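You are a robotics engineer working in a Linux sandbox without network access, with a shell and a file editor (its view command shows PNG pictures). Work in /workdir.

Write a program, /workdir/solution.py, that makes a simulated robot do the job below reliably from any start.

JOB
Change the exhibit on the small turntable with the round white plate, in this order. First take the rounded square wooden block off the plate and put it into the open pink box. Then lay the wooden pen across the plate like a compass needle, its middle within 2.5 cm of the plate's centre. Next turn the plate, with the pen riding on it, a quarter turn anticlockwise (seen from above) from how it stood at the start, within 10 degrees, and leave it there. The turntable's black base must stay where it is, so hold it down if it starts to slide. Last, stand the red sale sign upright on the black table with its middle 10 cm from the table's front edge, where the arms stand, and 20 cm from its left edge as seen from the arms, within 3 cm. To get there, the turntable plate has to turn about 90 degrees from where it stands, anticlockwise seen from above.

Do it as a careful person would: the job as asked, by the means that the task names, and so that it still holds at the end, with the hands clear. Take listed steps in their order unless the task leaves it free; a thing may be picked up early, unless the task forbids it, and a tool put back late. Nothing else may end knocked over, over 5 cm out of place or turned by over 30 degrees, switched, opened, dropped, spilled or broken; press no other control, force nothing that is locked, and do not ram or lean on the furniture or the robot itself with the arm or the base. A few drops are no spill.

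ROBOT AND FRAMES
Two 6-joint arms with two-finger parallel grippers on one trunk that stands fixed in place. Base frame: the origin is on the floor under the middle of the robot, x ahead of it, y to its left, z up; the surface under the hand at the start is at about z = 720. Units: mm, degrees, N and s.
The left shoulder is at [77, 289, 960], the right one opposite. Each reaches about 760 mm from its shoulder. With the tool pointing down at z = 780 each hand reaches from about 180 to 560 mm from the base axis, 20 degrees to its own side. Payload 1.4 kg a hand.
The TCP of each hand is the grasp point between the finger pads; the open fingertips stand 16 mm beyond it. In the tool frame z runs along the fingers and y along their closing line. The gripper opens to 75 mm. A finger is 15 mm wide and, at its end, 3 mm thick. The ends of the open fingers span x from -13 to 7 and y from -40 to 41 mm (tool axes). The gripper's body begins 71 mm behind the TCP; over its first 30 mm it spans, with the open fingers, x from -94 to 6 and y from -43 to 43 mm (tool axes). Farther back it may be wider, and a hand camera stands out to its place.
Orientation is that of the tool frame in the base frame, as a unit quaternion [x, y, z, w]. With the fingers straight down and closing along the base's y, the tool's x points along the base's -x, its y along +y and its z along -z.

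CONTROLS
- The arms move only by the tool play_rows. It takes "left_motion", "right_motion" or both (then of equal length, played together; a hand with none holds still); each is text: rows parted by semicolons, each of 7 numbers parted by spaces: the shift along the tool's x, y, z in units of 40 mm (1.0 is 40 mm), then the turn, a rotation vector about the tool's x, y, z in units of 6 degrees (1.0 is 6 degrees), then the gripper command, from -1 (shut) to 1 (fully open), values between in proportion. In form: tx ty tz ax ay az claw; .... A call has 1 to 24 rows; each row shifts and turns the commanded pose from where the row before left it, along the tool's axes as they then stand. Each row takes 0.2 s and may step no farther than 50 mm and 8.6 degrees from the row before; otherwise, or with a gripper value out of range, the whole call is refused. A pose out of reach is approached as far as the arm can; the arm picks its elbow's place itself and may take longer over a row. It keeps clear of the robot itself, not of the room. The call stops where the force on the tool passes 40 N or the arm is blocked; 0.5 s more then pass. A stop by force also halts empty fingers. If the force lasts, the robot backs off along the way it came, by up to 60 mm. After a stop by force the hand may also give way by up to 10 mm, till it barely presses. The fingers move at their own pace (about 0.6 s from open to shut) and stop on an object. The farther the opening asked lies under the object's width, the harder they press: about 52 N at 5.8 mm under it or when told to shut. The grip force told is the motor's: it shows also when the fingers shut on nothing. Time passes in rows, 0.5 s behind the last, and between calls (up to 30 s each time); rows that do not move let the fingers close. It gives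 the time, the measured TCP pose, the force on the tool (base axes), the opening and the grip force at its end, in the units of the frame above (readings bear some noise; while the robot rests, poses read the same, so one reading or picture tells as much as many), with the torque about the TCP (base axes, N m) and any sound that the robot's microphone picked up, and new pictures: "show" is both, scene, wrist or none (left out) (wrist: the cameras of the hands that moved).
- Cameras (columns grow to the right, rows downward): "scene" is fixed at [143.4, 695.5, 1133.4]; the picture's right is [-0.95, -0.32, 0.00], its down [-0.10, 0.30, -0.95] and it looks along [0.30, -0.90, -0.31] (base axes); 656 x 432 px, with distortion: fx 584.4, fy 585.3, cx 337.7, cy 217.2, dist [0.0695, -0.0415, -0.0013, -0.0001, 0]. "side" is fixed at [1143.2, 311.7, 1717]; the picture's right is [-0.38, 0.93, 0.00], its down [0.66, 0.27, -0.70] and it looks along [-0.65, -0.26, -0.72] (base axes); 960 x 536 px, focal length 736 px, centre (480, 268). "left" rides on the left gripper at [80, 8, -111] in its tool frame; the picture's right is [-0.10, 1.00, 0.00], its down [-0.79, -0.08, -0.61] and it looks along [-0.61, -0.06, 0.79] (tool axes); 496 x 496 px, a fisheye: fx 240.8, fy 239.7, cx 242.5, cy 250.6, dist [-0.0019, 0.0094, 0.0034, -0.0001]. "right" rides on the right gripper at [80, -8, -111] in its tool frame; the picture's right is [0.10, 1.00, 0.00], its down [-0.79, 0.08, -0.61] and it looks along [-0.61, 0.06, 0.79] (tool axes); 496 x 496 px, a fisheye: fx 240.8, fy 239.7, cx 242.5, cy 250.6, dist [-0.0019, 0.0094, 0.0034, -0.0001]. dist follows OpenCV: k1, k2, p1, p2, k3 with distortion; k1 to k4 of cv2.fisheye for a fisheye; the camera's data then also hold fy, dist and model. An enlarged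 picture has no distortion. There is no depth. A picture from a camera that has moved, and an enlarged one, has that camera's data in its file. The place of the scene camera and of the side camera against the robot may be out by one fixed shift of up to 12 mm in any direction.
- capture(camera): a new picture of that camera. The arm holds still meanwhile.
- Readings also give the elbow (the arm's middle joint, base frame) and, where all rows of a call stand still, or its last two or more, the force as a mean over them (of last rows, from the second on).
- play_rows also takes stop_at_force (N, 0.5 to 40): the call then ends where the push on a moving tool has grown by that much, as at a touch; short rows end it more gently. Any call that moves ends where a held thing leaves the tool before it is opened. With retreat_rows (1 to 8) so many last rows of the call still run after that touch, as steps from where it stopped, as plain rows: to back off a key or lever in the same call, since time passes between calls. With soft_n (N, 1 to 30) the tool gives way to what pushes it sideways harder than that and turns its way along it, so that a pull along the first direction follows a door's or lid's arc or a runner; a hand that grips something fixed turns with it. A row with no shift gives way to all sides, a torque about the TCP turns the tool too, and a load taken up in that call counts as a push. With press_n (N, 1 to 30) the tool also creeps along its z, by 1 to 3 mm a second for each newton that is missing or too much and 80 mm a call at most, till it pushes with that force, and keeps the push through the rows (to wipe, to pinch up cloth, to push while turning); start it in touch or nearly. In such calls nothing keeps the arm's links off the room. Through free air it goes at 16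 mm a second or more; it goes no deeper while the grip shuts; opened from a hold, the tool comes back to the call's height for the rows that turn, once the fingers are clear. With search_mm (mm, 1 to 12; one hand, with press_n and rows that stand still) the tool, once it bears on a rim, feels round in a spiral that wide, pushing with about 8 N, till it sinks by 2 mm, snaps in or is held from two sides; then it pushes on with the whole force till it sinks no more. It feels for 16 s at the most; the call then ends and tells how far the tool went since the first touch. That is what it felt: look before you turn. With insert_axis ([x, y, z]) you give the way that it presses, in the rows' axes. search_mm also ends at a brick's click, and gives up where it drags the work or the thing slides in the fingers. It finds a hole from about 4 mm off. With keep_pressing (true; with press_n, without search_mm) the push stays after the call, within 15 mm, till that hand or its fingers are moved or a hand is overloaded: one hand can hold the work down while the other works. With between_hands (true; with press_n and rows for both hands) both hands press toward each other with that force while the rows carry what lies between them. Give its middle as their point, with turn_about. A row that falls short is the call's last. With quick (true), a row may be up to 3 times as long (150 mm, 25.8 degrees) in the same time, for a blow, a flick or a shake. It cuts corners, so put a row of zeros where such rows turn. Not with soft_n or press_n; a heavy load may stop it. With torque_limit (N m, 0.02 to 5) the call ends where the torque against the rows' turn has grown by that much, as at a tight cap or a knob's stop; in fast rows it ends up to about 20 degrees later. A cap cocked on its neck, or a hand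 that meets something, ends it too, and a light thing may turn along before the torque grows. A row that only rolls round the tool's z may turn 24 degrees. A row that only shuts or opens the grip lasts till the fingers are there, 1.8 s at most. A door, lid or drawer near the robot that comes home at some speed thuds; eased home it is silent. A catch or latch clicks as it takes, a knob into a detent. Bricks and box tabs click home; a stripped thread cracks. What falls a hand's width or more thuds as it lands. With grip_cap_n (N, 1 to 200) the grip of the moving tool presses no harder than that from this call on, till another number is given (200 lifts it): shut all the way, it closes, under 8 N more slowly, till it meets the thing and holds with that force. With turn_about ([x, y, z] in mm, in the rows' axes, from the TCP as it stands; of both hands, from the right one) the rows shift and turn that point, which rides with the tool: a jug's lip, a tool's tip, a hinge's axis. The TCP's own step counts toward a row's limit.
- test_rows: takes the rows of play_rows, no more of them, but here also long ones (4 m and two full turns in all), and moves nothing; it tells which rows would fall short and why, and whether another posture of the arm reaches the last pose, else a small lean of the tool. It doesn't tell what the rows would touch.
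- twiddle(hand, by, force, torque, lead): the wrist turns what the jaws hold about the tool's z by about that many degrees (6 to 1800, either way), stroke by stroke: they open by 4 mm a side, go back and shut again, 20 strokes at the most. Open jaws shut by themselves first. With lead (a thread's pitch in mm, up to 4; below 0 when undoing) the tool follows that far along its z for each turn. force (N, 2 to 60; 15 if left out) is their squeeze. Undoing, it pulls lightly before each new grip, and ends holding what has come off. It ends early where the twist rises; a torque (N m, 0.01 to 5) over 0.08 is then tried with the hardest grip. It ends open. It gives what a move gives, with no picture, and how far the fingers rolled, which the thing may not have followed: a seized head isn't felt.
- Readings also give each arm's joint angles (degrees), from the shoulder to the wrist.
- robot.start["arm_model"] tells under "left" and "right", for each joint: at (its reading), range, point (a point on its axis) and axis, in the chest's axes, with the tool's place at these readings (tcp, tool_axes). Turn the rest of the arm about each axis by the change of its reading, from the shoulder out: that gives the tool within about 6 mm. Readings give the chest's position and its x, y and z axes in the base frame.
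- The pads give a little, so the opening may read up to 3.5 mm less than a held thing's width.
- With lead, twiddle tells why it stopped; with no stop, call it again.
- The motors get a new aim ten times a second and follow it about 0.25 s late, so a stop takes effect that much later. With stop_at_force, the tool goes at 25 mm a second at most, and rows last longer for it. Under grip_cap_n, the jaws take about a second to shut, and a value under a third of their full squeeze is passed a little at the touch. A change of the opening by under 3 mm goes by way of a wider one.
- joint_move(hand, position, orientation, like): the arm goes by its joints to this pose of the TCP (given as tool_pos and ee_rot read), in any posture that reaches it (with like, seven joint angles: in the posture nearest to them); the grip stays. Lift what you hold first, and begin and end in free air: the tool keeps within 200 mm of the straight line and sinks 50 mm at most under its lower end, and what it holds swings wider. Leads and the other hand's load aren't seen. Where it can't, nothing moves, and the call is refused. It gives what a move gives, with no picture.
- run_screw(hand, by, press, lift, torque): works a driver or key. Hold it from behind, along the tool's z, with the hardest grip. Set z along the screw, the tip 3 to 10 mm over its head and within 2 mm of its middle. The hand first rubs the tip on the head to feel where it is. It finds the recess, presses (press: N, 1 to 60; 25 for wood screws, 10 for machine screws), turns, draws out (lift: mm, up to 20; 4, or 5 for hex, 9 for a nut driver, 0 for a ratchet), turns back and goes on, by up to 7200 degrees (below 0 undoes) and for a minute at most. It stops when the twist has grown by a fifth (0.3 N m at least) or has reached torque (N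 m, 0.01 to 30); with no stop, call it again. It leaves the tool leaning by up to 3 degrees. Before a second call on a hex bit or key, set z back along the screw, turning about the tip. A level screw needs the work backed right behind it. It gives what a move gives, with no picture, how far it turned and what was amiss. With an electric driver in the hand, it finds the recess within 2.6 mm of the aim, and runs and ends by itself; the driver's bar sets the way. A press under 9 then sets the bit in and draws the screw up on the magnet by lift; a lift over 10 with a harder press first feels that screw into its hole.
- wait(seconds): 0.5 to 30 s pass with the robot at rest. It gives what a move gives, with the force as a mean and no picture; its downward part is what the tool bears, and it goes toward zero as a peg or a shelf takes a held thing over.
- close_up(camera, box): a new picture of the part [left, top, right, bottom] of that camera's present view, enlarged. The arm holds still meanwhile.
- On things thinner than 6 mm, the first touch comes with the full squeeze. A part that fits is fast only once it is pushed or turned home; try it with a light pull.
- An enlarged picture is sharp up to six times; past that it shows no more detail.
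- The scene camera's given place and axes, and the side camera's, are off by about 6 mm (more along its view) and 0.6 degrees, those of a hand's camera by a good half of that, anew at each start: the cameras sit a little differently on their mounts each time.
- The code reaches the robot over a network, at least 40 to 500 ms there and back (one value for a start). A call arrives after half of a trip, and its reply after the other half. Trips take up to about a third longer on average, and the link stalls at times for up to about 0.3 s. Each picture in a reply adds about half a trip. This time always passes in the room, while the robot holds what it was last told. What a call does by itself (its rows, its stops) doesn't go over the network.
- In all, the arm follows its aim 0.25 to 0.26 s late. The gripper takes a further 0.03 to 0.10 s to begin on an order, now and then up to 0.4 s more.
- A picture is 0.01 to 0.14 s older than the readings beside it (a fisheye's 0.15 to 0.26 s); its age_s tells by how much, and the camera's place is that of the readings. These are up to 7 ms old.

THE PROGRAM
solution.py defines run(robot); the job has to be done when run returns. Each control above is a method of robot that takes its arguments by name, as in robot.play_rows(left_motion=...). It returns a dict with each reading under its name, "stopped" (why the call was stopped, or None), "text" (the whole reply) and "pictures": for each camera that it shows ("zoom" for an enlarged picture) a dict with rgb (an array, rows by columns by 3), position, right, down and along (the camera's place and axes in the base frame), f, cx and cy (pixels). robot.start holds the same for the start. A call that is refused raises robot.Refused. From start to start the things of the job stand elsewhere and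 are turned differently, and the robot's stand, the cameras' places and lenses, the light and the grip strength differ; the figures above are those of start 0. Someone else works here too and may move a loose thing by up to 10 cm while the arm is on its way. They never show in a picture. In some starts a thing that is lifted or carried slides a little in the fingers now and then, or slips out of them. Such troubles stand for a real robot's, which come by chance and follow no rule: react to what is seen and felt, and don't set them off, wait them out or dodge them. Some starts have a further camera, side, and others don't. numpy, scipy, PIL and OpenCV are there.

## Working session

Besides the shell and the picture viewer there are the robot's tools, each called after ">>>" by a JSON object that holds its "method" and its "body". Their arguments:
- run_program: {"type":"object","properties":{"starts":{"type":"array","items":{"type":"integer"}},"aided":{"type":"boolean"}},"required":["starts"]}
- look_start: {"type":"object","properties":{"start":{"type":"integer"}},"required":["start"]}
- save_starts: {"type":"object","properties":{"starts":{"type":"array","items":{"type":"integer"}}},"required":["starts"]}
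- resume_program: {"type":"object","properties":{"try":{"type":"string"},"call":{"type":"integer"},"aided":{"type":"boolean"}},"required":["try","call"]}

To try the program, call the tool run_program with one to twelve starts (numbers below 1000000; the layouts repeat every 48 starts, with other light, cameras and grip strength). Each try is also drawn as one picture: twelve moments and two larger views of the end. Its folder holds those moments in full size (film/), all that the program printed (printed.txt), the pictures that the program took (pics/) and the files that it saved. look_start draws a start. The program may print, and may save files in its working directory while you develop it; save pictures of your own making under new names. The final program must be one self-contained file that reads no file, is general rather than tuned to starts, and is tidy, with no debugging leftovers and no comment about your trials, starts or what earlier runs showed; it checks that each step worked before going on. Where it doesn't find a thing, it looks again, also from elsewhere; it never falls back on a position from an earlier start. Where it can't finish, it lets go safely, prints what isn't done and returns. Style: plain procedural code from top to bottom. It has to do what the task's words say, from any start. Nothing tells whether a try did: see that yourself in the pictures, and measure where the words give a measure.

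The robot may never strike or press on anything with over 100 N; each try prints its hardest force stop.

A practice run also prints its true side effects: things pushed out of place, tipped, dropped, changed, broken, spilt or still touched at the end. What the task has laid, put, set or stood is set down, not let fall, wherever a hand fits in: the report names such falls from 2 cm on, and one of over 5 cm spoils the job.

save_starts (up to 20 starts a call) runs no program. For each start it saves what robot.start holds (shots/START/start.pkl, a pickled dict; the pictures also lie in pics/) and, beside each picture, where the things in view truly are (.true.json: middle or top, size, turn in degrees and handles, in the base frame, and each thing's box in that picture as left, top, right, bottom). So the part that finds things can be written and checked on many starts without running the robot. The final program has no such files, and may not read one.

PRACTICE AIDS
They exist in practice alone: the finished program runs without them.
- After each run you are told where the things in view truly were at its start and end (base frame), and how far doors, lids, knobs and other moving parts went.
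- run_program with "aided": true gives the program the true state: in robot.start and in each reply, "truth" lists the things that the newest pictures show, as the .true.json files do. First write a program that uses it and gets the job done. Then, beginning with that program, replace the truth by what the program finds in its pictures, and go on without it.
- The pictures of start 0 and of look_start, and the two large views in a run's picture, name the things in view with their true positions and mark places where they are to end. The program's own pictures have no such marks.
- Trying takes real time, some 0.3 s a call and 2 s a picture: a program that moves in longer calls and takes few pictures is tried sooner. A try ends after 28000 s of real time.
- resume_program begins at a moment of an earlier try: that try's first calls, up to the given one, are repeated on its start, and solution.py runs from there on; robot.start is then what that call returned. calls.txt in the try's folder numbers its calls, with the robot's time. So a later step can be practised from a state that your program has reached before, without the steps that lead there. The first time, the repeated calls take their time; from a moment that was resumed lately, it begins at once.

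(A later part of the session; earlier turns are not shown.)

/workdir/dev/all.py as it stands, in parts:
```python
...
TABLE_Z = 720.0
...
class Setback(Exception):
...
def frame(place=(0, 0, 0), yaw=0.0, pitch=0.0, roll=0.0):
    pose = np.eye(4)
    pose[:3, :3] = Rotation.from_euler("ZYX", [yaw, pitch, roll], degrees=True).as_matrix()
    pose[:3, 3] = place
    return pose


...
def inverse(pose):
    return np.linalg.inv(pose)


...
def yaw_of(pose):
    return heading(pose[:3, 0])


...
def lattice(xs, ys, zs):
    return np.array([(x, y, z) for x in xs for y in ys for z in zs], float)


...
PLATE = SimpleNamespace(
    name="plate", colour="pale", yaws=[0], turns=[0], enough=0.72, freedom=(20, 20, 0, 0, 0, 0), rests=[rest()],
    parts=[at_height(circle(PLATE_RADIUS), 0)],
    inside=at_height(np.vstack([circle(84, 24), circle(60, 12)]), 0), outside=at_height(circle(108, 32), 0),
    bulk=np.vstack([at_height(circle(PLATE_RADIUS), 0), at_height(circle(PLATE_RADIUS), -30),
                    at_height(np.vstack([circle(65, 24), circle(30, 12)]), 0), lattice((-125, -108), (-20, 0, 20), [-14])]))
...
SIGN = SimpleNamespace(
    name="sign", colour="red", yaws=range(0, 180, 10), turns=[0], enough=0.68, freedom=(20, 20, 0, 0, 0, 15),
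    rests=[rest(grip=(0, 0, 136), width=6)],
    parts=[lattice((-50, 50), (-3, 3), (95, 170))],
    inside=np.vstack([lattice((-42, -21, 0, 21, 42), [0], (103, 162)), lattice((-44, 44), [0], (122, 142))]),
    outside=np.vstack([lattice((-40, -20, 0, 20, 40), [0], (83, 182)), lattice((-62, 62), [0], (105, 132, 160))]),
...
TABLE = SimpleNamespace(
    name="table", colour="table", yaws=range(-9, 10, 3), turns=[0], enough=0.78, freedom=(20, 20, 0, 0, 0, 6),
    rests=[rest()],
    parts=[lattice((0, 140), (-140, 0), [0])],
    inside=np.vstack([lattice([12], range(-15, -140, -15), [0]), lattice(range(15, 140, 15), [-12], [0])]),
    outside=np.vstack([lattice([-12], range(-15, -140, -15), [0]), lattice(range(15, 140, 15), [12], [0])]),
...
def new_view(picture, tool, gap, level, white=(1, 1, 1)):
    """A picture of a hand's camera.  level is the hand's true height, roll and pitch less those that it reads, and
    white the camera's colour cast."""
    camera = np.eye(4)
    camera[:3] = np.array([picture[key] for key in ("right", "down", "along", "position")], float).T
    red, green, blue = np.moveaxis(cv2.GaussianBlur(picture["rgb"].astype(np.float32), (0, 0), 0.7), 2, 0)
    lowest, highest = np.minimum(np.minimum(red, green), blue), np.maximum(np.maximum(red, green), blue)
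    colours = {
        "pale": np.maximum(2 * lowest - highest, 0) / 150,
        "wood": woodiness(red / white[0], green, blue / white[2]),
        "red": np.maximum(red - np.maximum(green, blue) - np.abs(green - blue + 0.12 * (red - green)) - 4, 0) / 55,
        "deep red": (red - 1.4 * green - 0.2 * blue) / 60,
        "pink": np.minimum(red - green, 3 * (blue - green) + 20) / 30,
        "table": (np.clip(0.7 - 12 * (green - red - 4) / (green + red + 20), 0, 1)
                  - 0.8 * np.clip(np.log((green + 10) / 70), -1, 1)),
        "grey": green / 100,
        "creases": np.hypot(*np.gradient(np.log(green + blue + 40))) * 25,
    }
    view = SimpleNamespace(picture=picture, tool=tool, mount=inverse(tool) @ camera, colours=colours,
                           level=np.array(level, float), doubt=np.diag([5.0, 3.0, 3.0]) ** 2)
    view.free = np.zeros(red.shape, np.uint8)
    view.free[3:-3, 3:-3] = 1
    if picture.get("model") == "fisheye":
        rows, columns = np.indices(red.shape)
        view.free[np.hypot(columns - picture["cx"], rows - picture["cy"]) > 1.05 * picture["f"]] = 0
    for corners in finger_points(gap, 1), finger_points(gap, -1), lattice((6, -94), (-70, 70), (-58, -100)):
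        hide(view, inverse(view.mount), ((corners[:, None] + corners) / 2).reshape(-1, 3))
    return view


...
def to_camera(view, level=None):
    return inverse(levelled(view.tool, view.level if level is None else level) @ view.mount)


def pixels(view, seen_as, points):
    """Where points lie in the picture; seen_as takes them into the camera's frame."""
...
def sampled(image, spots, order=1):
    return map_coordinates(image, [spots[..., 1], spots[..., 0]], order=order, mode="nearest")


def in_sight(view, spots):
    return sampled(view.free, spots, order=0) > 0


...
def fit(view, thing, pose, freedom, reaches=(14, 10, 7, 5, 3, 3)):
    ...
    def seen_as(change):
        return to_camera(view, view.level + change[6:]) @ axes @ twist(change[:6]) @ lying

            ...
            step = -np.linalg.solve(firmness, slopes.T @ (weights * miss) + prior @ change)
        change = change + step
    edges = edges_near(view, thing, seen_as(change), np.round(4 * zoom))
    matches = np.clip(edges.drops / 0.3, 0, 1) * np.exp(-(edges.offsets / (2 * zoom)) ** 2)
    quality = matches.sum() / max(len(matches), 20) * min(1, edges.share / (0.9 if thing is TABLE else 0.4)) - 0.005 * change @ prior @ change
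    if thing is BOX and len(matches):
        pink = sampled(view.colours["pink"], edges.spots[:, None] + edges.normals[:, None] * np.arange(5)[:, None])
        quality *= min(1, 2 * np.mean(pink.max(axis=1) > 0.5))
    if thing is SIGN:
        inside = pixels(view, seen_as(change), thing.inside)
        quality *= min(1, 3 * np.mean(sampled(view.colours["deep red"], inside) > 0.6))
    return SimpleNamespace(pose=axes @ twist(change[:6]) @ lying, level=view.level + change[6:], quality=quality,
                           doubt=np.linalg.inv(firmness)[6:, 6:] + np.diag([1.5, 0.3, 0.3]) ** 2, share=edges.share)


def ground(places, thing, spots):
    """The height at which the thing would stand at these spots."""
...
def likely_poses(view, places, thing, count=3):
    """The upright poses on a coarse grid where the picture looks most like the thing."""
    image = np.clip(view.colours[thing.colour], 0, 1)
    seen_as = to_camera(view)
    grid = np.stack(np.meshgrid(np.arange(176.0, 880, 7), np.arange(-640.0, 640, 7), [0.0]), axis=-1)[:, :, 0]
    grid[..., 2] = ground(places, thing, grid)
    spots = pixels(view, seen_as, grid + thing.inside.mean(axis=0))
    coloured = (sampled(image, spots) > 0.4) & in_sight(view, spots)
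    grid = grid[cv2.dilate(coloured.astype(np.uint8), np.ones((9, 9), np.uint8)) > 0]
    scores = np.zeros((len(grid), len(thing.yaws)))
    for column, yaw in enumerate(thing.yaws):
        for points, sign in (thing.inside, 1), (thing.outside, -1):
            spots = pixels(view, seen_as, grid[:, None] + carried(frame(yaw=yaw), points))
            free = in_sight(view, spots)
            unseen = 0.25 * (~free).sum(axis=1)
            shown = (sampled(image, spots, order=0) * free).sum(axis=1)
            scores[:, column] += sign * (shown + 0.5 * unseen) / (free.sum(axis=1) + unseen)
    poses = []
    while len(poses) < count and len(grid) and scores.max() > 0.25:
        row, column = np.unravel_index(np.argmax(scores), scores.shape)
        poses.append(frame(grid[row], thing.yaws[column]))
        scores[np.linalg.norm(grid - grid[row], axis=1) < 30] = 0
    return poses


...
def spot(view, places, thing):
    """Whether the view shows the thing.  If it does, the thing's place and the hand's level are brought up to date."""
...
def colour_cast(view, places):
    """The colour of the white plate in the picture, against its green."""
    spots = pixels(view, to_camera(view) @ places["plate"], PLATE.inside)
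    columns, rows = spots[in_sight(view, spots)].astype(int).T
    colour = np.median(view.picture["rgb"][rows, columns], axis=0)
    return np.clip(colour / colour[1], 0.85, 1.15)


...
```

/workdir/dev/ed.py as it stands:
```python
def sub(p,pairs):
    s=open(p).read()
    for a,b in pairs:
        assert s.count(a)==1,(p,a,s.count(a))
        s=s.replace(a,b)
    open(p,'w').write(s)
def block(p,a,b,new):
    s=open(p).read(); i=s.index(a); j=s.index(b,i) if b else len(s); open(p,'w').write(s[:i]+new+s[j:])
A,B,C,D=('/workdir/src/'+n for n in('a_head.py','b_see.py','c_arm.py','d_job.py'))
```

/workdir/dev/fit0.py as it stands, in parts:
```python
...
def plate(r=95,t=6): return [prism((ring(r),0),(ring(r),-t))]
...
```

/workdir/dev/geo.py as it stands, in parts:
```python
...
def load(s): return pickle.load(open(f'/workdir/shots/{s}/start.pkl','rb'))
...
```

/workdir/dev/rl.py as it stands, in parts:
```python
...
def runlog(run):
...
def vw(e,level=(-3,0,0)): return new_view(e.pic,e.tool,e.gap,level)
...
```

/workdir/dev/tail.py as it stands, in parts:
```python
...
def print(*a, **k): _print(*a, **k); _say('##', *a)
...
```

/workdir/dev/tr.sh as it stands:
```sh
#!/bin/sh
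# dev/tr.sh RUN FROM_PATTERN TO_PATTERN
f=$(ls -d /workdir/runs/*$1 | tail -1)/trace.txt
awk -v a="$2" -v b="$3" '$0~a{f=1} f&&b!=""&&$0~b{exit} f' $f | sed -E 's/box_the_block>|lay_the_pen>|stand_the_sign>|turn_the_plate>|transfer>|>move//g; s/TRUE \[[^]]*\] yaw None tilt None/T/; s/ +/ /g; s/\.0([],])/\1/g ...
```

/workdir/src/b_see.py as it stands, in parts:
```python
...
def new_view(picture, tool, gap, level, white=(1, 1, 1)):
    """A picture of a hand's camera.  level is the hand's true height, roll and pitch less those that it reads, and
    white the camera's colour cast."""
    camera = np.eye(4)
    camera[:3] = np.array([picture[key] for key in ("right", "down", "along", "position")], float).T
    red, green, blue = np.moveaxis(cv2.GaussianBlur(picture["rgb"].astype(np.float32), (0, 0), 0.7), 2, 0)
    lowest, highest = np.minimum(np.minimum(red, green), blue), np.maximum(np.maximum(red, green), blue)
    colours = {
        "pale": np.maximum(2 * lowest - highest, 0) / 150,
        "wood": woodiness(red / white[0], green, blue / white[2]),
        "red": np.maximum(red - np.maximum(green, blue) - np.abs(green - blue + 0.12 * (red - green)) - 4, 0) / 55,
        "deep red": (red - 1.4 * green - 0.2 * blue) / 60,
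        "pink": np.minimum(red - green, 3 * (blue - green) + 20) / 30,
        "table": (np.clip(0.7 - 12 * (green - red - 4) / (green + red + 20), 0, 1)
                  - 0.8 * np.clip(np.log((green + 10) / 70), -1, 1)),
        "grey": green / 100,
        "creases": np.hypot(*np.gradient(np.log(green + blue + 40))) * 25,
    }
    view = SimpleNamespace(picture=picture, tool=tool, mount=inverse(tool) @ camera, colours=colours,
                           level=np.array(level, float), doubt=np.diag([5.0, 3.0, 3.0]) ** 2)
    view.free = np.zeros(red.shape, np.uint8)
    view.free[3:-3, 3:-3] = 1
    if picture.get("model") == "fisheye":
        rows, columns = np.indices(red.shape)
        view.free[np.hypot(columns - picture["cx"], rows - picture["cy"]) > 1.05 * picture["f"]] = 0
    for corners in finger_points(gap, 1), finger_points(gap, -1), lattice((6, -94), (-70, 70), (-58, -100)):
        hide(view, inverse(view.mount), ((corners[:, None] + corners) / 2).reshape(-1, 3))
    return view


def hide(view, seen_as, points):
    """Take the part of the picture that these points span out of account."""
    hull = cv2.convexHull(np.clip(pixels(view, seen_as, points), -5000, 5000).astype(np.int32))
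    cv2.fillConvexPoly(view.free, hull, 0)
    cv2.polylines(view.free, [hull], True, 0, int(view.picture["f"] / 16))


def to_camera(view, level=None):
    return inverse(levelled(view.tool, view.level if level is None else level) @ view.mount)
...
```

View /workdir/dev/o.png

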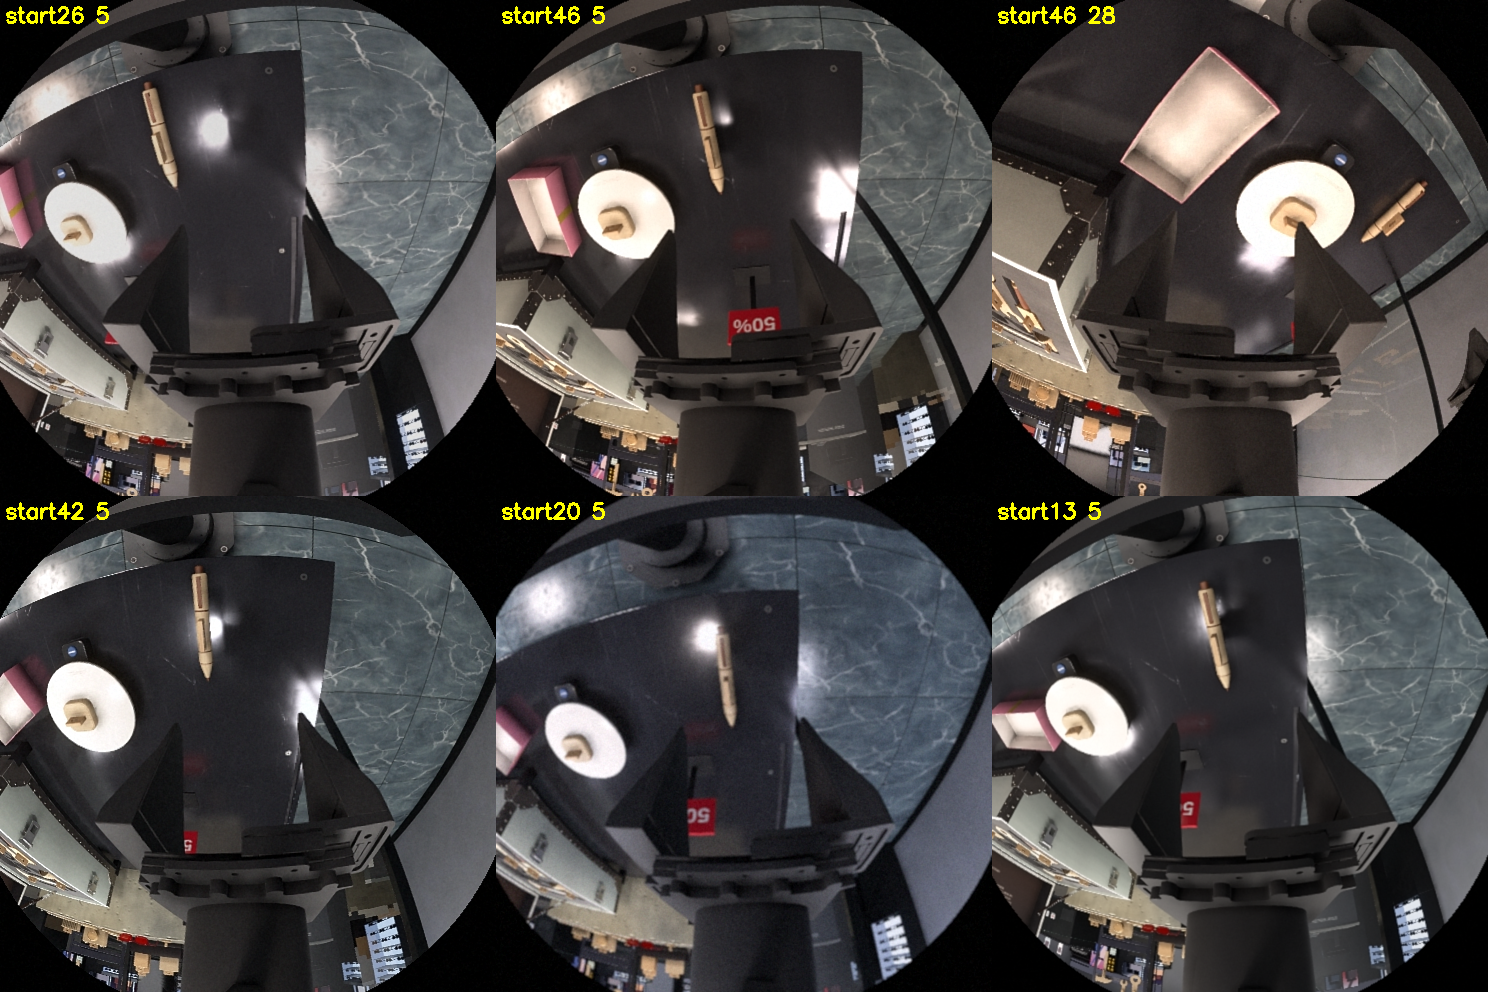

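```bash
cd /workdir && cp -r src dev/src_v3 && python - <<'E'
exec(open('dev/ed.py').read())
sub(B,[('''        "table": (np.clip(0.7 - 12 * (green - red - 4) / (green + red + 20), 0, 1)
                  - 0.8 * np.clip(np.log((green + 10) / 70), -1, 1)),
''','''        "floor": floor,
        "no floor": 1 - floor,
        "table": 1.2 - floor - 0.8 * np.clip(np.log((green + 10) / 70), -1, 1),
'''),
('''    colours = {
        "pale"''','''    floor = np.clip(0.5 + 12 * (green - red - 4) / (green + red + 20), 0, 1)
    colours = {
        "pale"'''),
('''    image = np.clip(view.colours[thing.colour], 0, 1)
''','''    image = np.clip(view.colours["no floor" if thing is TABLE else thing.colour], 0, 1)
'''),
('''    if thing is SIGN:
        inside = pixels(view, seen_as(change), thing.inside)
        quality *= min(1, 3 * np.mean(sampled(view.colours["deep red"], inside) > 0.6))
''','''    if thing is SIGN:
        inside = pixels(view, seen_as(change), thing.inside)
        quality *= min(1, 3 * np.mean(sampled(view.colours["deep red"], inside) > 0.6))
    if thing is TABLE:
        beyond = pixels(view, seen_as(change), lattice(range(-20, 141, 20), (15, 35, 55), [0]))
        view.floor = np.mean(sampled(view.colours["floor"], beyond) > 0.7)
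        quality *= min(1, 1.5 * view.floor)
'''),
])
E
cat > dev/t_tab.py <<'E'
exec(open('/workdir/dev/rl.py').read().split("if __name__")[0])
from multiprocessing import Pool
import re,os
cv2.setNumThreads(1)
def items():
    out=[]
    for d in sorted(glob.glob('/workdir/runs/0[12][0-9]_*')):
        if not os.path.exists(d+'/trace.txt') or d.split('/')[-1]<'012': continue
        T=open(d+'/trace.txt').read(); E=runlog(d)
        st=pickle.load(open(d+'/log.pkl','rb'))[0]
        if 'truth' not in st: continue
        pc=np.array([t for t in st['truth'] if t['name']=='turntable plate'][0]['centre'][:2])
        for m in re.finditer(r'(\d+) LOOK (\S+)\n    plate.*\n    table.*\n(?:.*\n)*?    level \[(.*)\]',T):
            e=E[int(m.group(1))]
            out.append((d[-11:],int(m.group(1)),m.group(2),e,[float(x) for x in m.group(3).split()],pc))
    return out
def one(it):
    d,n,w,e,lev,pc=it; corner=pc[:2]+[-220,420]
    v=vw(e,(-4,0,0) if w=='survey' else lev); P={'plate':frame((*pc[:2],762))}; spot(v,P,PLATE)
    ok=spot(v,P,TABLE)
    fl=0
    if ok:
        b=pixels(v,to_camera(v)@P['table'],lattice(range(-20, 141, 20), (15, 35, 55), [0])); fl=np.mean(sampled(v.colours["floor"], b) > 0.7)
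    return d,n,w,e.hand,(v.quality,*((P['table'][:2,3]-corner) if ok else (np.nan,np.nan)),fl,yaw_of(P['table']) if ok else 0)
if __name__=='__main__':
    np.set_printoptions(precision=2); TABLE.enough=0.4
    R=Pool(2).map(one,items())
    A=np.array([r[4] for r in R]); ok=~np.isnan(A[:,1]); er=np.hypot(A[:,1],A[:,2]); good=ok&(er<35)
    print(len(A),'found',ok.sum(),'q>.8',(A[:,0]>.8).sum(),'q>.9',(A[:,0]>.9).sum(),'meanq %.3f'%A[:,0].mean(),'err rms %.1f'%np.sqrt((er[good]**2).mean()),'mean',A[good,1:3].mean(0),'max false %.2f'%max([0,*A[ok&~good,0]]),'min floor',np.sort(A[good,3])[:8],'yaw',A[good,4].std())
    for d,n,w,h,b in R:
        if b[0]<0.88 or np.hypot(b[1],b[2])>20: print(d,n,w[-16:],h,np.array(b))
E
time python dev/t_tab.py
```

```text
150 found 82 q>.8 71 q>.9 64 meanq 0.537 err rms 10.0 mean [-1.24 -1.41] max false 0.73 min floor [0.3  0.41 0.41 0.41 0.48 0.48 0.52 0.56] yaw 1.9868540701438246
012_start26 5 survey left [0.15  nan  nan 0.   0.  ]
012_start26 114 _the_sign>locate left [0.11  nan  nan 0.   0.  ]
012_start26 137 _the_sign>locate left [0.11  nan  nan 0.   0.  ]
/012_start3 5 survey left [0.24  nan  nan 0.   0.  ]
/012_start3 111 _the_sign>locate left [ 0.61  1.34  1.64  0.41 -0.06]
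012_start33 128 _the_sign>locate left [ 0.59 -7.12  0.74  0.41  2.52]
012_start44 5 survey left [ 0. nan nan  0.  0.]
012_start44 116 _the_sign>locate left [ 0. nan nan  0.  0.]
/012_start9 5 survey left [  0.89 -18.36 -14.29   0.81   4.32]
/013_start1 5 survey left [ 0.44  7.32 -0.46  0.3  -0.86]
/013_start1 98 _the_sign>locate left [0.11  nan  nan 0.   0.  ]
/013_start1 117 _the_sign>locate left [0.17  nan  nan 0.   0.  ]
/013_start2 5 survey left [  0.72  -5.37 -11.83   0.48   1.29]
/013_start2 117 _the_sign>locate left [0.33  nan  nan 0.   0.  ]
/013_start2 136 _the_sign>locate left [0.28  nan  nan 0.   0.  ]
/013_start5 5 survey left [ 0. nan nan  0.  0.]
/013_start5 106 _the_sign>locate left [ 0. nan nan  0.  0.]
/013_start5 127 _the_sign>locate left [ 0. nan nan  0.  0.]
/013_start7 5 survey left [ 0. nan nan  0.  0.]
/013_start7 105 _the_sign>locate left [ 0. nan nan  0.  0.]
014_start13 5 survey left [ 0.83 -4.96 -5.02  0.7   4.28]
014_start16 5 survey left [ 0. nan nan  0.  0.]
014_start16 119 _the_sign>locate left [ 0. nan nan  0.  0.]
014_start16 141 _the_sign>locate left [ 0. nan nan  0.  0.]
014_start17 5 survey left [ 0.8   7.28  7.9   0.56 -3.04]
014_start18 5 survey left [0.1 nan nan 0.  0. ]
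014_start18 121 _the_sign>locate left [0.11  nan  nan 0.   0.  ]
014_start21 5 survey left [0.22  nan  nan 0.   0.  ]
014_start21 139 _the_sign>locate left [ 0.59  3.16  5.73  0.41 -1.03]
014_start22 5 survey left [ 0.82  2.72 -2.83  0.63  1.44]
014_start24 5 survey left [ 0. nan nan  0.  0.]
014_start24 111 _the_sign>locate left [0.08  nan  nan 0.   0.  ]
014_start24 134 _the_sign>locate left [0.11  nan  nan 0.   0.  ]
015_start25 5 survey left [0.26  nan  nan 0.   0.  ]
015_start27 5 survey left [ 0. nan nan  0.  0.]
015_start27 7 survey left [ 0. nan nan  0.  0.]
015_start27 8 rvey>find>locate left [ 0. nan nan  0.  0.]
015_start27 10 rvey>find>locate left [ 0. nan nan  0.  0.]
015_start27 12 rvey>find>locate left [ 0. nan nan  0.  0.]
015_start27 14 rvey>find>locate left [ 0. nan nan  0.  0.]
015_start27 126 _the_sign>locate left [ 0. nan nan  0.  0.]
015_start29 131 _the_sign>locate left [ 0.76 -3.31  2.51  0.52  0.64]
015_start30 5 survey left [ 0. nan nan  0.  0.]
015_start30 7 survey left [ 0. nan nan  0.  0.]
015_start30 8 rvey>find>locate left [ 0. nan nan  0.  0.]
015_start30 10 rvey>find>locate left [0.05  nan  nan 0.   0.  ]
015_start30 12 rvey>find>locate left [ 0. nan nan  0.  0.]
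015_start30 14 rvey>find>locate left [0.02  nan  nan 0.   0.  ]
015_start30 16 rvey>find>locate left [0.26  nan  nan 0.   0.  ]
015_start30 18 rvey>find>locate left [ 0. nan nan  0.  0.]
015_start30 20 rvey>find>locate left [0.04  nan  nan 0.   0.  ]
015_start30 22 rvey>find>locate right [0.39  nan  nan 0.   0.  ]
015_start30 24 rvey>find>locate right [0.38  nan  nan 0.   0.  ]
015_start30 26 rvey>find>locate right [  0.58 194.6  -11.7    0.74  -5.  ]
015_start30 28 rvey>find>locate right [  1.   -28.63  -8.83   1.     3.66]
015_start30 142 _the_sign>locate left [0.06  nan  nan 0.   0.  ]
015_start30 165 _the_sign>locate left [0.05  nan  nan 0.   0.  ]
015_start30 188 _the_sign>locate left [ 0. nan nan  0.  0.]
015_start34 7 survey left [  0.66 427.15 -10.81   1.    -1.33]
015_start34 8 rvey>find>locate left [  0.73 508.5   -2.73   1.    -1.81]
015_start38 5 survey left [ 0.82  2.88  2.58  0.56 -0.75]
015_start38 122 _the_sign>locate left [ 0.7   1.47  7.2   0.48 -0.55]
016_start26 5 survey left [ 0. nan nan  0.  0.]
016_start40 5 survey left [0.05  nan  nan 0.   0.  ]
016_start40 119 _the_sign>locate left [0.06  nan  nan 0.   0.  ]
016_start41 5 survey left [0.22  nan  nan 0.   0.  ]
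016_start41 116 _the_sign>locate left [0.22  nan  nan 0.   0.  ]
016_start44 5 survey left [ 0. nan nan  0.  0.]
016_start44 117 _the_sign>locate left [ 0. nan nan  0.  0.]
016_start46 5 survey left [ 0. nan nan  0.  0.]
016_start46 7 survey left [ 0. nan nan  0.  0.]
016_start46 8 rvey>find>locate left [ 0. nan nan  0.  0.]
016_start46 10 rvey>find>locate left [ 0. nan nan  0.  0.]
016_start46 12 rvey>find>locate left [ 0. nan nan  0.  0.]
016_start46 14 rvey>find>locate left [ 0. nan nan  0.  0.]
016_start46 16 rvey>find>locate left [ 0. nan nan  0.  0.]
016_start46 18 rvey>find>locate left [ 0. nan nan  0.  0.]
016_start46 20 rvey>find>locate left [ 0. nan nan  0.  0.]
016_start46 22 rvey>find>locate right [ 0. nan nan  0.  0.]
016_start46 24 rvey>find>locate right [ 0. nan nan  0.  0.]
016_start46 26 rvey>find>locate right [0.01  nan  nan 0.   0.  ]
016_start46 28 rvey>find>locate right [ 0. nan nan  0.  0.]
016_start47 5 survey left [0.05  nan  nan 0.   0.  ]
016_start47 118 _the_sign>locate left [0.11  nan  nan 0.   0.  ]
real	0m28.387s
user	0m49.978s
sys	0m2.642s
```

```bash
cd /workdir && cat > dev/t_tabc.py <<'E'
exec(open('/workdir/dev/t_tab.py').read().split("def one")[0])
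np.set_printoptions(precision=0)
for d,n,w,e,lev,pc in items():
    if n!=5: continue
    corner=frame((*(pc+[-220,420]),720))
    v=vw(e,(-4,0,0)); P={'plate':frame((*pc[:2],762))}; spot(v,P,PLATE)
    s=to_camera(v)@corner; rgb=cv2.GaussianBlur(e.pic['rgb'].astype(np.float32),(0,0),1.0)
    def col(pts):
        u=pixels(v,s,pts); u=u[in_sight(v,u)].astype(int); return np.median(rgb[u[:,1],u[:,0]],axis=0)
    a=col(lattice(range(-20,141,10),range(35,80,10),[0])); b=col(lattice(range(30,141,10),range(-120,-30,10),[0])); c=col(lattice((-60,-45,-30),range(-140,0,10),[0]))
    g=lambda c:100*(c[1]-c[0])/(c[1]+c[0]+20)
    print(d,'floor',a,'%.1f'%g(a),'front',c,'%.1f'%g(c),'table',b,'%.1f'%g(b),'white %.2f %.2f'%tuple(colour_cast(v,P)[[0,2]]))
E
python dev/t_tabc.py
```

```text
012_start26 floor [89. 95. 98.] 2.8 front [83. 83. 87.] 0.1 table [38. 36. 39.] -2.3 white 1.00 1.00
/012_start3 floor [87. 94. 96.] 3.4 front [85. 87. 87.] 1.0 table [41. 39. 42.] -2.3 white 1.00 1.00
012_start31 floor [73. 82. 92.] 4.7 front [78. 87. 96.] 4.9 table [29. 29. 34.] -0.5 white 1.01 1.01
012_start33 floor [104. 113. 115.] 3.9 front [112. 120. 120.] 3.4 table [41. 39. 42.] -1.5 white 1.00 0.99
012_start44 floor [121. 125. 126.] 1.6 front [113. 118. 118.] 1.7 table [60. 54. 57.] -4.2 white 1.00 1.00
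/012_start9 floor [69. 77. 87.] 5.1 front [76. 85. 92.] 4.7 table [33. 32. 37.] -1.2 white 1.01 0.99
/013_start1 floor [105. 113. 127.] 3.1 front [ 94. 101. 111.] 3.5 table [45. 42. 50.] -2.7 white 1.00 1.00
013_start10 floor [ 90.  99. 105.] 4.0 front [108. 117. 123.] 3.8 table [45. 43. 48.] -1.6 white 1.00 1.00
013_start11 floor [114. 127. 134.] 5.0 front [113. 127. 131.] 5.3 table [48. 48. 52.] -0.1 white 1.00 1.00
013_start12 floor [62. 74. 88.] 7.6 front [52. 62. 71.] 7.5 table [22. 23. 30.] 2.0 white 0.99 1.03
/013_start2 floor [73. 79. 81.] 3.9 front [77. 83. 83.] 3.6 table [41. 38. 40.] -2.4 white 1.00 0.98
/013_start4 floor [ 85.  94. 101.] 4.4 front [ 86.  94. 100.] 3.7 table [39. 38. 42.] -1.8 white 1.02 0.97
/013_start5 floor [87. 89. 90.] 1.0 front [88. 90. 90.] 1.1 table [36. 32. 33.] -4.5 white 1.03 0.97
/013_start6 floor [ 86.  95. 102.] 4.7 front [ 86.  96. 101.] 4.8 table [31. 30. 35.] -0.9 white 1.00 1.00
/013_start7 floor [87. 92. 95.] 2.7 front [83. 86. 88.] 1.7 table [37. 34. 37.] -3.3 white 1.00 0.99
/013_start8 floor [102. 116. 129.] 6.2 front [ 96. 110. 120.] 6.2 table [47. 47. 55.] 0.0 white 1.00 1.00
014_start13 floor [78. 87. 91.] 5.0 front [85. 92. 95.] 3.2 table [36. 35. 38.] -0.9 white 1.01 0.98
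014_start14 floor [ 93. 102. 108.] 4.1 front [ 93. 102. 108.] 4.2 table [36. 35. 40.] -1.2 white 1.00 1.00
014_start15 floor [84. 93. 99.] 4.1 front [ 92. 100. 105.] 3.7 table [42. 40. 44.] -1.9 white 1.00 0.99
014_start16 floor [ 91.  96. 100.] 2.2 front [89. 92. 96.] 1.5 table [37. 34. 37.] -3.7 white 1.00 0.99
014_start17 floor [ 90. 100. 100.] 4.4 front [92. 99. 99.] 3.6 table [36. 35. 37.] -1.3 white 1.01 0.96
014_start18 floor [106. 112. 112.] 2.7 front [87. 92. 89.] 2.5 table [45. 42. 43.] -3.1 white 1.00 1.00
014_start19 floor [ 98. 108. 122.] 4.4 front [ 91. 100. 113.] 4.4 table [44. 43. 51.] -1.4 white 1.01 0.99
014_start20 floor [68. 78. 89.] 5.9 front [65. 75. 86.] 6.0 table [34. 34. 40.] -0.7 white 1.03 1.01
014_start21 floor [83. 90. 96.] 3.8 front [76. 83. 89.] 4.1 table [40. 38. 42.] -2.2 white 1.04 0.98
014_start22 floor [ 91. 100. 111.] 4.2 front [76. 80. 88.] 2.7 table [37. 35. 41.] -1.9 white 1.06 0.99
014_start23 floor [ 84.  97. 114.] 6.3 front [ 78.  90. 106.] 6.4 table [32. 33. 41.] 0.4 white 1.03 1.01
014_start24 floor [75. 81. 85.] 3.2 front [69. 75. 78.] 3.3 table [29. 27. 30.] -2.3 white 1.07 0.95
015_start20 floor [68. 78. 90.] 5.9 front [65. 74. 86.] 6.1 table [34. 34. 40.] 0.1 white 1.02 1.02
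015_start25 floor [83. 90. 95.] 3.8 front [79. 88. 92.] 4.4 table [39. 37. 41.] -2.1 white 1.02 0.99
015_start27 floor [109. 111. 111.] 0.8 front [102.  97.  93.] -2.3 table [54. 48. 49.] -4.9 white 1.00 1.00
015_start28 floor [ 83.  94. 104.] 5.3 front [ 87.  98. 107.] 5.4 table [34. 34. 39.] -0.1 white 0.99 1.00
015_start29 floor [88. 96. 99.] 3.8 front [86. 95. 96.] 4.6 table [34. 32. 35.] -1.6 white 1.01 0.95
015_start30 floor [78. 82. 89.] 2.7 front [82. 86. 92.] 1.8 table [38. 35. 39.] -3.6 white 1.03 0.99
015_start32 floor [ 93. 103. 108.] 4.5 front [ 96. 106. 110.] 4.7 table [43. 42. 46.] -1.3 white 1.00 1.00
015_start34 floor [ 80.  93. 108.] 6.6 front [ 80.  91. 105.] 5.8 table [40. 39. 46.] -0.7 white 1.00 1.02
015_start35 floor [61. 74. 84.] 8.2 front [58. 70. 78.] 7.9 table [24. 25. 30.] 1.7 white 1.00 1.00
015_start36 floor [75. 82. 86.] 4.0 front [ 96.  99. 101.] 1.5 table [43. 41. 45.] -1.4 white 0.96 1.01
015_start37 floor [74. 86. 94.] 6.6 front [75. 87. 94.] 6.5 table [38. 38. 43.] 0.7 white 0.99 1.00
015_start38 floor [ 86.  94. 105.] 3.7 front [81. 88. 98.] 3.5 table [34. 33. 39.] -1.7 white 1.01 1.00
/016_start0 floor [ 97. 108. 121.] 4.8 front [102. 109. 121.] 3.1 table [43. 42. 50.] -0.8 white 1.00 1.00
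016_start26 floor [89. 94. 97.] 2.8 front [82. 83. 83.] 0.7 table [41. 38. 41.] -2.6 white 1.00 1.00
016_start31 floor [74. 82. 92.] 4.6 front [77. 86. 95.] 5.0 table [29. 28. 34.] -1.2 white 1.01 1.01
016_start39 floor [74. 87. 98.] 7.1 front [73. 86. 96.] 7.2 table [37. 37. 43.] 0.3 white 1.00 1.00
016_start40 floor [ 93.  99. 110.] 2.5 front [113. 114. 126.] 0.5 table [52. 49. 56.] -3.1 white 1.00 1.00
016_start41 floor [ 87.  94. 104.] 3.4 front [ 89.  95. 104.] 2.8 table [44. 40. 47.] -3.2 white 1.04 0.97
016_start42 floor [74. 83. 87.] 5.3 front [84. 93. 97.] 4.4 table [31. 31. 34.] -0.5 white 1.01 0.99
016_start43 floor [80. 89. 89.] 4.6 front [79. 87. 89.] 4.5 table [30. 29. 31.] -1.4 white 1.03 0.96
016_start44 floor [125. 129. 129.] 1.5 front [111. 114. 115.] 1.4 table [63. 56. 59.] -4.6 white 1.00 1.00
016_start45 floor [58. 64. 71.] 4.5 front [54. 61. 67.] 5.3 table [25. 24. 28.] -0.8 white 1.03 0.98
016_start46 floor [80. 84. 84.] 2.0 front [81. 84. 83.] 2.0 table [38. 34. 36.] -3.8 white 1.01 0.96
016_start47 floor [ 94. 100. 101.] 2.7 front [86. 88. 86.] 1.1 table [45. 42. 45.] -2.4 white 1.00 0.99
```

```bash
cd /workdir && cp dev/src_v3/b_see.py src/b_see.py && python - <<'E'
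exec(open('dev/ed.py').read())
sub(B,[('''        "table": (np.clip(0.7 - 12 * (green - red - 4) / (green + red + 20), 0, 1)
                  - 0.8 * np.clip(np.log((green + 10) / 70), -1, 1)),
''',''),
('''        hide(view, inverse(view.mount), ((corners[:, None] + corners) / 2).reshape(-1, 3))
    return view
''','''        hide(view, inverse(view.mount), ((corners[:, None] + corners) / 2).reshape(-1, 3))
    colours["floor"] = np.clip((against_table(view, (green - red) / (green + red + 20)) - 0.01) / 0.045, 0, 1)
    colours["no floor"] = 1 - colours["floor"]
    colours["table"] = -0.8 * colours["floor"] - 0.8 * np.clip(against_table(view, np.log(green + 10)), -0.5, 1.3)
    return view


def against_table(view, image):
    """An image less what it mostly shows on the table in front of the robot."""
    spots = pixels(view, to_camera(view), lattice(range(280, 600, 15), range(-300, 300, 15), [TABLE_Z]))
    return image - np.median(np.r_[sampled(image, spots[in_sight(view, spots)]), image.mean()])
'''),
('''    image = np.clip(view.colours[thing.colour], 0, 1)
''','''    image = np.clip(view.colours["no floor" if thing is TABLE else thing.colour], 0, 1)
'''),
('''    if thing is SIGN:
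        inside = pixels(view, seen_as(change), thing.inside)
        quality *= min(1, 3 * np.mean(sampled(view.colours["deep red"], inside) > 0.6))
''','''    if thing is SIGN:
        inside = pixels(view, seen_as(change), thing.inside)
        quality *= min(1, 3 * np.mean(sampled(view.colours["deep red"], inside) > 0.6))
    if thing is TABLE:
        beyond = pixels(view, seen_as(change), lattice(range(-20, 141, 20), (15, 35, 55), [0]))
        quality *= min(1, 1.5 * np.mean(sampled(view.colours["floor"], beyond) > 0.5))
'''),
])
E
sed -i 's/v.colours\["floor"\], b) > 0.7/v.colours["floor"], b) > 0.5/' dev/t_tab.py; time python dev/t_tab.py
```

```text
150 found 148 q>.8 127 q>.9 113 meanq 0.909 err rms 10.4 mean [-1.68 -1.58] max false 0.82 min floor [0.74 0.78 0.78 0.81 0.81 0.85 0.85 0.89] yaw 2.199709226080198
/012_start9 5 survey left [  0.9  -17.61 -14.79   0.93   4.25]
014_start13 5 survey left [ 0.85 -4.81 -5.22  0.89  4.35]
014_start20 5 survey left [ 0.88  7.4   2.59  0.78 -1.23]
015_start27 7 survey left [  0.7  357.81   0.38   0.96  -2.4 ]
015_start27 8 rvey>find>locate left [  0.72 348.54   4.75   0.96  -4.19]
015_start27 12 rvey>find>locate left [  0.69 343.88   3.2    0.93  -3.49]
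015_start27 14 rvey>find>locate left [ 0.68 14.6  13.27  0.89 -2.65]
015_start30 5 survey left [ 0.85 -5.9  -5.04  0.93  3.4 ]
015_start30 7 survey left [  0.52 229.96   4.8    0.96  -2.31]
015_start30 8 rvey>find>locate left [  0.6  450.25  11.08   1.     1.14]
015_start30 10 rvey>find>locate left [ 0.87 -7.51 -0.86  0.93  3.31]
015_start30 12 rvey>find>locate left [  0.56 237.89  12.84   1.    -1.22]
015_start30 14 rvey>find>locate left [  0.59 630.57  35.15   1.     2.56]
015_start30 16 rvey>find>locate left [  0.54 630.76  24.46   1.     3.14]
015_start30 18 rvey>find>locate left [ 0.8  -4.43 -3.46  0.85  3.72]
015_start30 20 rvey>find>locate left [  0.67 376.96   3.12   0.93   1.11]
015_start30 22 rvey>find>locate right [  0.68 199.78  -1.83   0.93 -12.59]
015_start30 24 rvey>find>locate right [  0.75 207.41   7.14   0.93 -14.52]
015_start30 26 rvey>find>locate right [  0.54 199.47  -5.94   0.81  -7.55]
015_start30 28 rvey>find>locate right [  1.   -28.31  -9.13   1.     3.62]
015_start34 7 survey left [  0.5  158.87  -1.44   0.93  -2.32]
015_start34 8 rvey>find>locate left [  0.42 158.99   8.36   0.85  -0.19]
016_start40 5 survey left [ 0.88  3.46  0.68  0.96 -2.74]
016_start46 7 survey left [  0.69 231.22  -3.14   1.     1.11]
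016_start46 8 rvey>find>locate left [  0.68 230.55  -1.79   1.     2.21]
016_start46 12 rvey>find>locate left [  0.67 230.23  -2.05   1.     2.54]
016_start46 14 rvey>find>locate left [  0.82 288.08   1.19   1.     2.13]
016_start46 16 rvey>find>locate left [  0.72 672.67  19.02   1.     2.96]
016_start46 20 rvey>find>locate left [  0.68 472.61   3.87   1.     1.23]
016_start46 22 rvey>find>locate right [0.31  nan  nan 0.   0.  ]
016_start46 24 rvey>find>locate right [  0.54 189.88  -6.31   0.63  -1.27]
016_start46 26 rvey>find>locate right [0.38  nan  nan 0.   0.  ]
016_start46 28 rvey>find>locate right [  0.99 -30.45 -11.63   1.     2.96]
real	0m26.693s
user	0m47.913s
sys	0m2.321s
```

```bash
cd /workdir && python - <<'E'
exec(open('dev/ed.py').read())
sub(B,[('''        beyond = pixels(view, seen_as(change), lattice(range(-20, 141, 20), (15, 35, 55), [0]))
        quality *= min(1, 1.5 * np.mean(sampled(view.colours["floor"], beyond) > 0.5))
''','''        for beyond in lattice(range(0, 141, 20), (15, 35, 55), [0]), lattice((-12, -24, -36), range(-10, -71, -12), [0]):
            quality *= min(1, 1.6 * np.mean(sampled(view.colours["floor"], pixels(view, seen_as(change), beyond)) > 0.5))
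'''),
])
E
time python dev/t_tab.py
```

```text
150 found 131 q>.8 126 q>.9 113 meanq 0.853 err rms 10.4 mean [-1.68 -1.58] max false 0.72 min floor [0.74 0.78 0.78 0.81 0.81 0.85 0.85 0.89] yaw 2.199709226080198
/012_start9 5 survey left [  0.9  -17.61 -14.79   0.93   4.25]
014_start13 5 survey left [ 0.85 -4.81 -5.22  0.89  4.35]
014_start20 5 survey left [ 0.88  7.4   2.59  0.78 -1.23]
015_start27 7 survey left [0.07  nan  nan 0.   0.  ]
015_start27 8 rvey>find>locate left [  0.72 348.54   4.75   0.96  -4.19]
015_start27 12 rvey>find>locate left [  0.69 343.88   3.2    0.93  -3.49]
015_start27 14 rvey>find>locate left [ 0.68 14.6  13.27  0.89 -2.65]
015_start30 5 survey left [ 0.85 -5.9  -5.04  0.93  3.4 ]
015_start30 7 survey left [  0.51 230.19   6.69   0.96  -3.22]
015_start30 8 rvey>find>locate left [0.18  nan  nan 0.   0.  ]
015_start30 10 rvey>find>locate left [ 0.87 -7.51 -0.86  0.93  3.31]
015_start30 12 rvey>find>locate left [  0.5  238.49  13.82   1.    -1.38]
015_start30 14 rvey>find>locate left [0.04  nan  nan 0.   0.  ]
015_start30 16 rvey>find>locate left [ 0. nan nan  0.  0.]
015_start30 18 rvey>find>locate left [ 0.8  -4.43 -3.46  0.85  3.72]
015_start30 20 rvey>find>locate left [0.3 nan nan 0.  0. ]
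015_start30 22 rvey>find>locate right [ 0. nan nan  0.  0.]
015_start30 24 rvey>find>locate right [0.4 nan nan 0.  0. ]
015_start30 26 rvey>find>locate right [ 0. nan nan  0.  0.]
015_start30 28 rvey>find>locate right [  1.   -28.31  -9.13   1.     3.62]
015_start34 7 survey left [0.04  nan  nan 0.   0.  ]
015_start34 8 rvey>find>locate left [0.14  nan  nan 0.   0.  ]
016_start40 5 survey left [ 0.88  3.46  0.68  0.96 -2.74]
016_start46 7 survey left [0.37  nan  nan 0.   0.  ]
016_start46 8 rvey>find>locate left [0.34  nan  nan 0.   0.  ]
016_start46 12 rvey>find>locate left [0.35  nan  nan 0.   0.  ]
016_start46 14 rvey>find>locate left [0.22  nan  nan 0.   0.  ]
016_start46 16 rvey>find>locate left [0.06  nan  nan 0.   0.  ]
016_start46 20 rvey>find>locate left [0.3 nan nan 0.  0. ]
016_start46 22 rvey>find>locate right [0.16  nan  nan 0.   0.  ]
016_start46 24 rvey>find>locate right [ 0. nan nan  0.  0.]
016_start46 26 rvey>find>locate right [0.08  nan  nan 0.   0.  ]
016_start46 28 rvey>find>locate right [  0.99 -30.45 -11.63   1.     2.96]
real	0m28.639s
user	0m49.574s
sys	0m2.259s
```

```bash
cd /workdir && dev/tr.sh 016_start42 'lay_the_pen' 'stand_the_sign' | cut -c1-260; cat runs/016_start42/printed.txt
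```

```text
34-34 r find>take_over>park>travel 1 [ 320 -310 980] y0 p15 err [-1.3 -0.2 0.4] 0.2 gap 36.3 F [-5 1 -5]35 L; plate q0.94 at [403.2 -54.7 762. ] T -0.0; pen q0.97 at [306.7 173.9 720. ] yaw -4 tilt 0 TRUE [315, 175, 741] yaw 0.0 tilt 0 ; level [ 0.5 -0.5 1.8]
36-36 l pick_up>advance 11 [313 173 837] y-4 p0 err [ 0.8 -0.7 0.4] 0.6 gap 74.9 F [-3 2 0]
37 L; plate q0.97 at [408.9 -62.6 762. ] T -0.0; pen q0.89 at [333.6 86.1 732.9] yaw -14 tilt 103 TRUE [351, 93, 728] yaw 0.0 tilt 103 ; level [0.1 1.4 1.5]
38-38 l pick_up>advance 4 [310 103 813] y-14 p5 err [ 0.4 -0.1 0. ] 0.1 gap 74.9 F [-2 4 1]
39 L; plate q0.93 at [414.1 -65.2 762. ] T -0.0; pen q0.90 at [348.7 57.6 732.9] yaw -2 tilt 103 TRUE [352, 89, 728] yaw 2.0 tilt 103 ; level [-0.3 1.7 0.9]
40-40 l pick_up>advance 4 [319 70 813] y-2 p10 err [ 0.1 1.2 -0.2] 0.3 gap 74.9 F [ 3 -2 -2]
41 L; plate q0.99 at [417. -65.7 762. ] T -0.0; pen q0.94 at [351.4 58. 732.9] yaw -2 tilt 103 TRUE [352, 89, 728] yaw 2.0 tilt 103 ; level [-1.4 1.6 1.1]
42-42 l pick_up 1 [326 70 763] y-2 p10 err [ 1.1 -0.1 0.8] 0.3 gap 53.8 F [0 0 1]
43-43 l pick_up 1 [326 70 738] y-2 p10 err [-1. 0.3 0.2] 0.3 gap 53.8 F [-1 -1 2]
45-46 l pick_up 1 [325 71 778] y-2 p10 err [-0.5 -0.1 -0.2] 0.3 gap 22.2 F [-1 0 -3]
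47 L; held q0.65/0.45 [351.2 55.9 772.5] yaw -1 tilt 103 change [ 0.5 0.4 -1.8 -0. -1.1 -0.3] TRUE ([352, 87, 767], 3, 103); plate q0.99 at [417.3 -66. 762. ] T -0.0; level [-1.7 1.4 1.4]
48-49 l carry>advance 12 [399 -46 810] y-52 p10 err [ 0.3 1.1 -2.7] 0.1 gap 22.2 F [-6 6 0]
50 L; held q0.63/0.64 [406.6 -75.4 802.2] yaw -51 tilt 103 change [ 1.2 -0. 0. 0. -0.1 -0. ] TRUE ([423, -50, 795], -46, 103); plate q0.97 at [426.8 -60.7 762. ] T -0.0; level [-3.6 2.2 1.1]
51-52 l set_down 1 [408 -40 794] y-51 p10 err [-1.2 2.1 -0.7] 0.7 gap 22.2 F [-5 5 0]
53-53 l set_down>lower 1 [408 -40 788] y-51 p10 err [ 0.5 -1.4 -1.7] 0.3 gap 22.2 F [1 0 1]
54-54 l set_down>lower 1 [408 -40 782] y-51 p10 err [0.5 0.4 0.4] 0.1 gap 22.2 F [-3 3 0]
55-55 l set_down>lower 1 [408 -40 777] y-51 p10 err [-0.7 -0.9 4.2] 0.2 gap 21.8 F [-4 4 2]
56-56 l set_down>lower 1 [408 -40 776] y-51 p10 err [ 3.7 -2.3 4.1] 1.0 gap 21.8 F [-1 0 4]
58-58 l set_down 1 [410 -41 860] y-51 p11 err [-1.2 2.2 -8.5] 1.2 gap 51.9 F [ 1 0 -2]
59-59 l inspect_exhibit>read_plate>travel 1 [422 -55 894] y-44 p25 err [-1.2 0. 1.4] 0.2 gap 51.9 F [ 8 -7 0]
60 L; plate q0.97 at [428.3 -59.1 762. ] T -3.6; pen q0.94 at [426.1 -71. 774.9] yaw -44 tilt 103 TRUE [440, -45, 770] yaw -40.0 tilt 103 ; level [-5.5 1.4 2. ]
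62-63 l inspect_exhibit>read_plate>travel 1 [422 -55 894] y-44 p25 err [1.5 0.3 1.3] 0.3 gap 51.9 F [-5 4 -1]
64 L; plate q0.97 at [429.5 -57.5 762. ] T -3.6; pen q0.95 at [427.3 -69.4 774.9] yaw -43 tilt 103 TRUE [440, -45, 770] yaw -40.0 tilt 103 ; level [-4.8 1.3 1.8]
67-67 l push_plate_round>travel 1 [479 -8 838] y-44 p20 err [0.9 0. 1.6] 0.3 gap 0.0 F [-6 3 1]
68-68 l push_plate_round 1 [479 -8 784] y-44 p20 err [-0.5 -0.6 0.3] 0.3 gap 0.0 F [-4 2 2]
69-69 l push_plate_round 1 [479 -9 771] y-44 p20 err [ 3.5 -4.2 8.3] 1.0 gap 0.0 F [-3 1 4]
70-70 l push_plate_round 17 [377 -7 780] y-44 p20 err [ 3.1 -2.3 0.4] 0.9 gap 0.0 F [ 3 -2 2]
71-71 l push_plate_round 1 [381 -9 857] y-44 p21 err [-5.8 4.3 -9.9] 2.4 gap 0.0 F [ 0 0 -2]
72-72 l inspect_exhibit>read_plate>travel 1 [422 -55 894] y-44 p25 err [0.8 1.2 1.1] 0.2 gap 0.0 F [2 0 0]
73 L; plate q0.98 at [427.8 -59.1 762. ] T 82.2; pen q0.84 at [438.3 -65.1 774.9] yaw 42 tilt 103 TRUE [425, -40, 770] yaw 46.0 tilt 103 ; level [-4.8 1.3 1.9]
76-76 l push_plate_round>travel 1 [383 -2 838] y-44 p20 err [ 0.8 -1.9 -0.1] 0.5 gap 0.0 F [ 4 -5 0]
77-78 l push_plate_round 1 [383 -2 784] y-44 p20 err [-1.3 1.3 -1. ] 0.3 gap 0.0 F [-3 4 1]
79-79 l push_plate_round 1 [382 0 770] y-44 p20 err [ 1. -1.1 9. ] 0.3 gap 0.0 F [-2 2 8]
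80-80 l push_plate_round 2 [376 -8 779] y-44 p20 err [1.4 0.8 0.3] 0.2 gap 0.0 F [1 0 6]
81-81 l push_plate_round 1 [377 -8 856] y-44 p20 err [ -0.5 -0.2 -10.2] 0.4 gap 0.0 F [ 0 0 -2]
82-82 l inspect_exhibit>read_plate>travel 1 [422 -55 894] y-44 p25 err [-0.5 0.8 1. ] 0.3 gap 0.0 F [-4 4 0]
83 L; plate q0.99 at [427.9 -59. 762. ] T 87.4; pen q0.83 at [438.8 -64. 774.9] yaw 47 tilt 103 TRUE [424, -40, 770] yaw 51.0 tilt 103 ; level [-5. 1.4 1.9]

sign off by [-1. -3.] 8
done
calls 128 pictures 36 cpu 21
```

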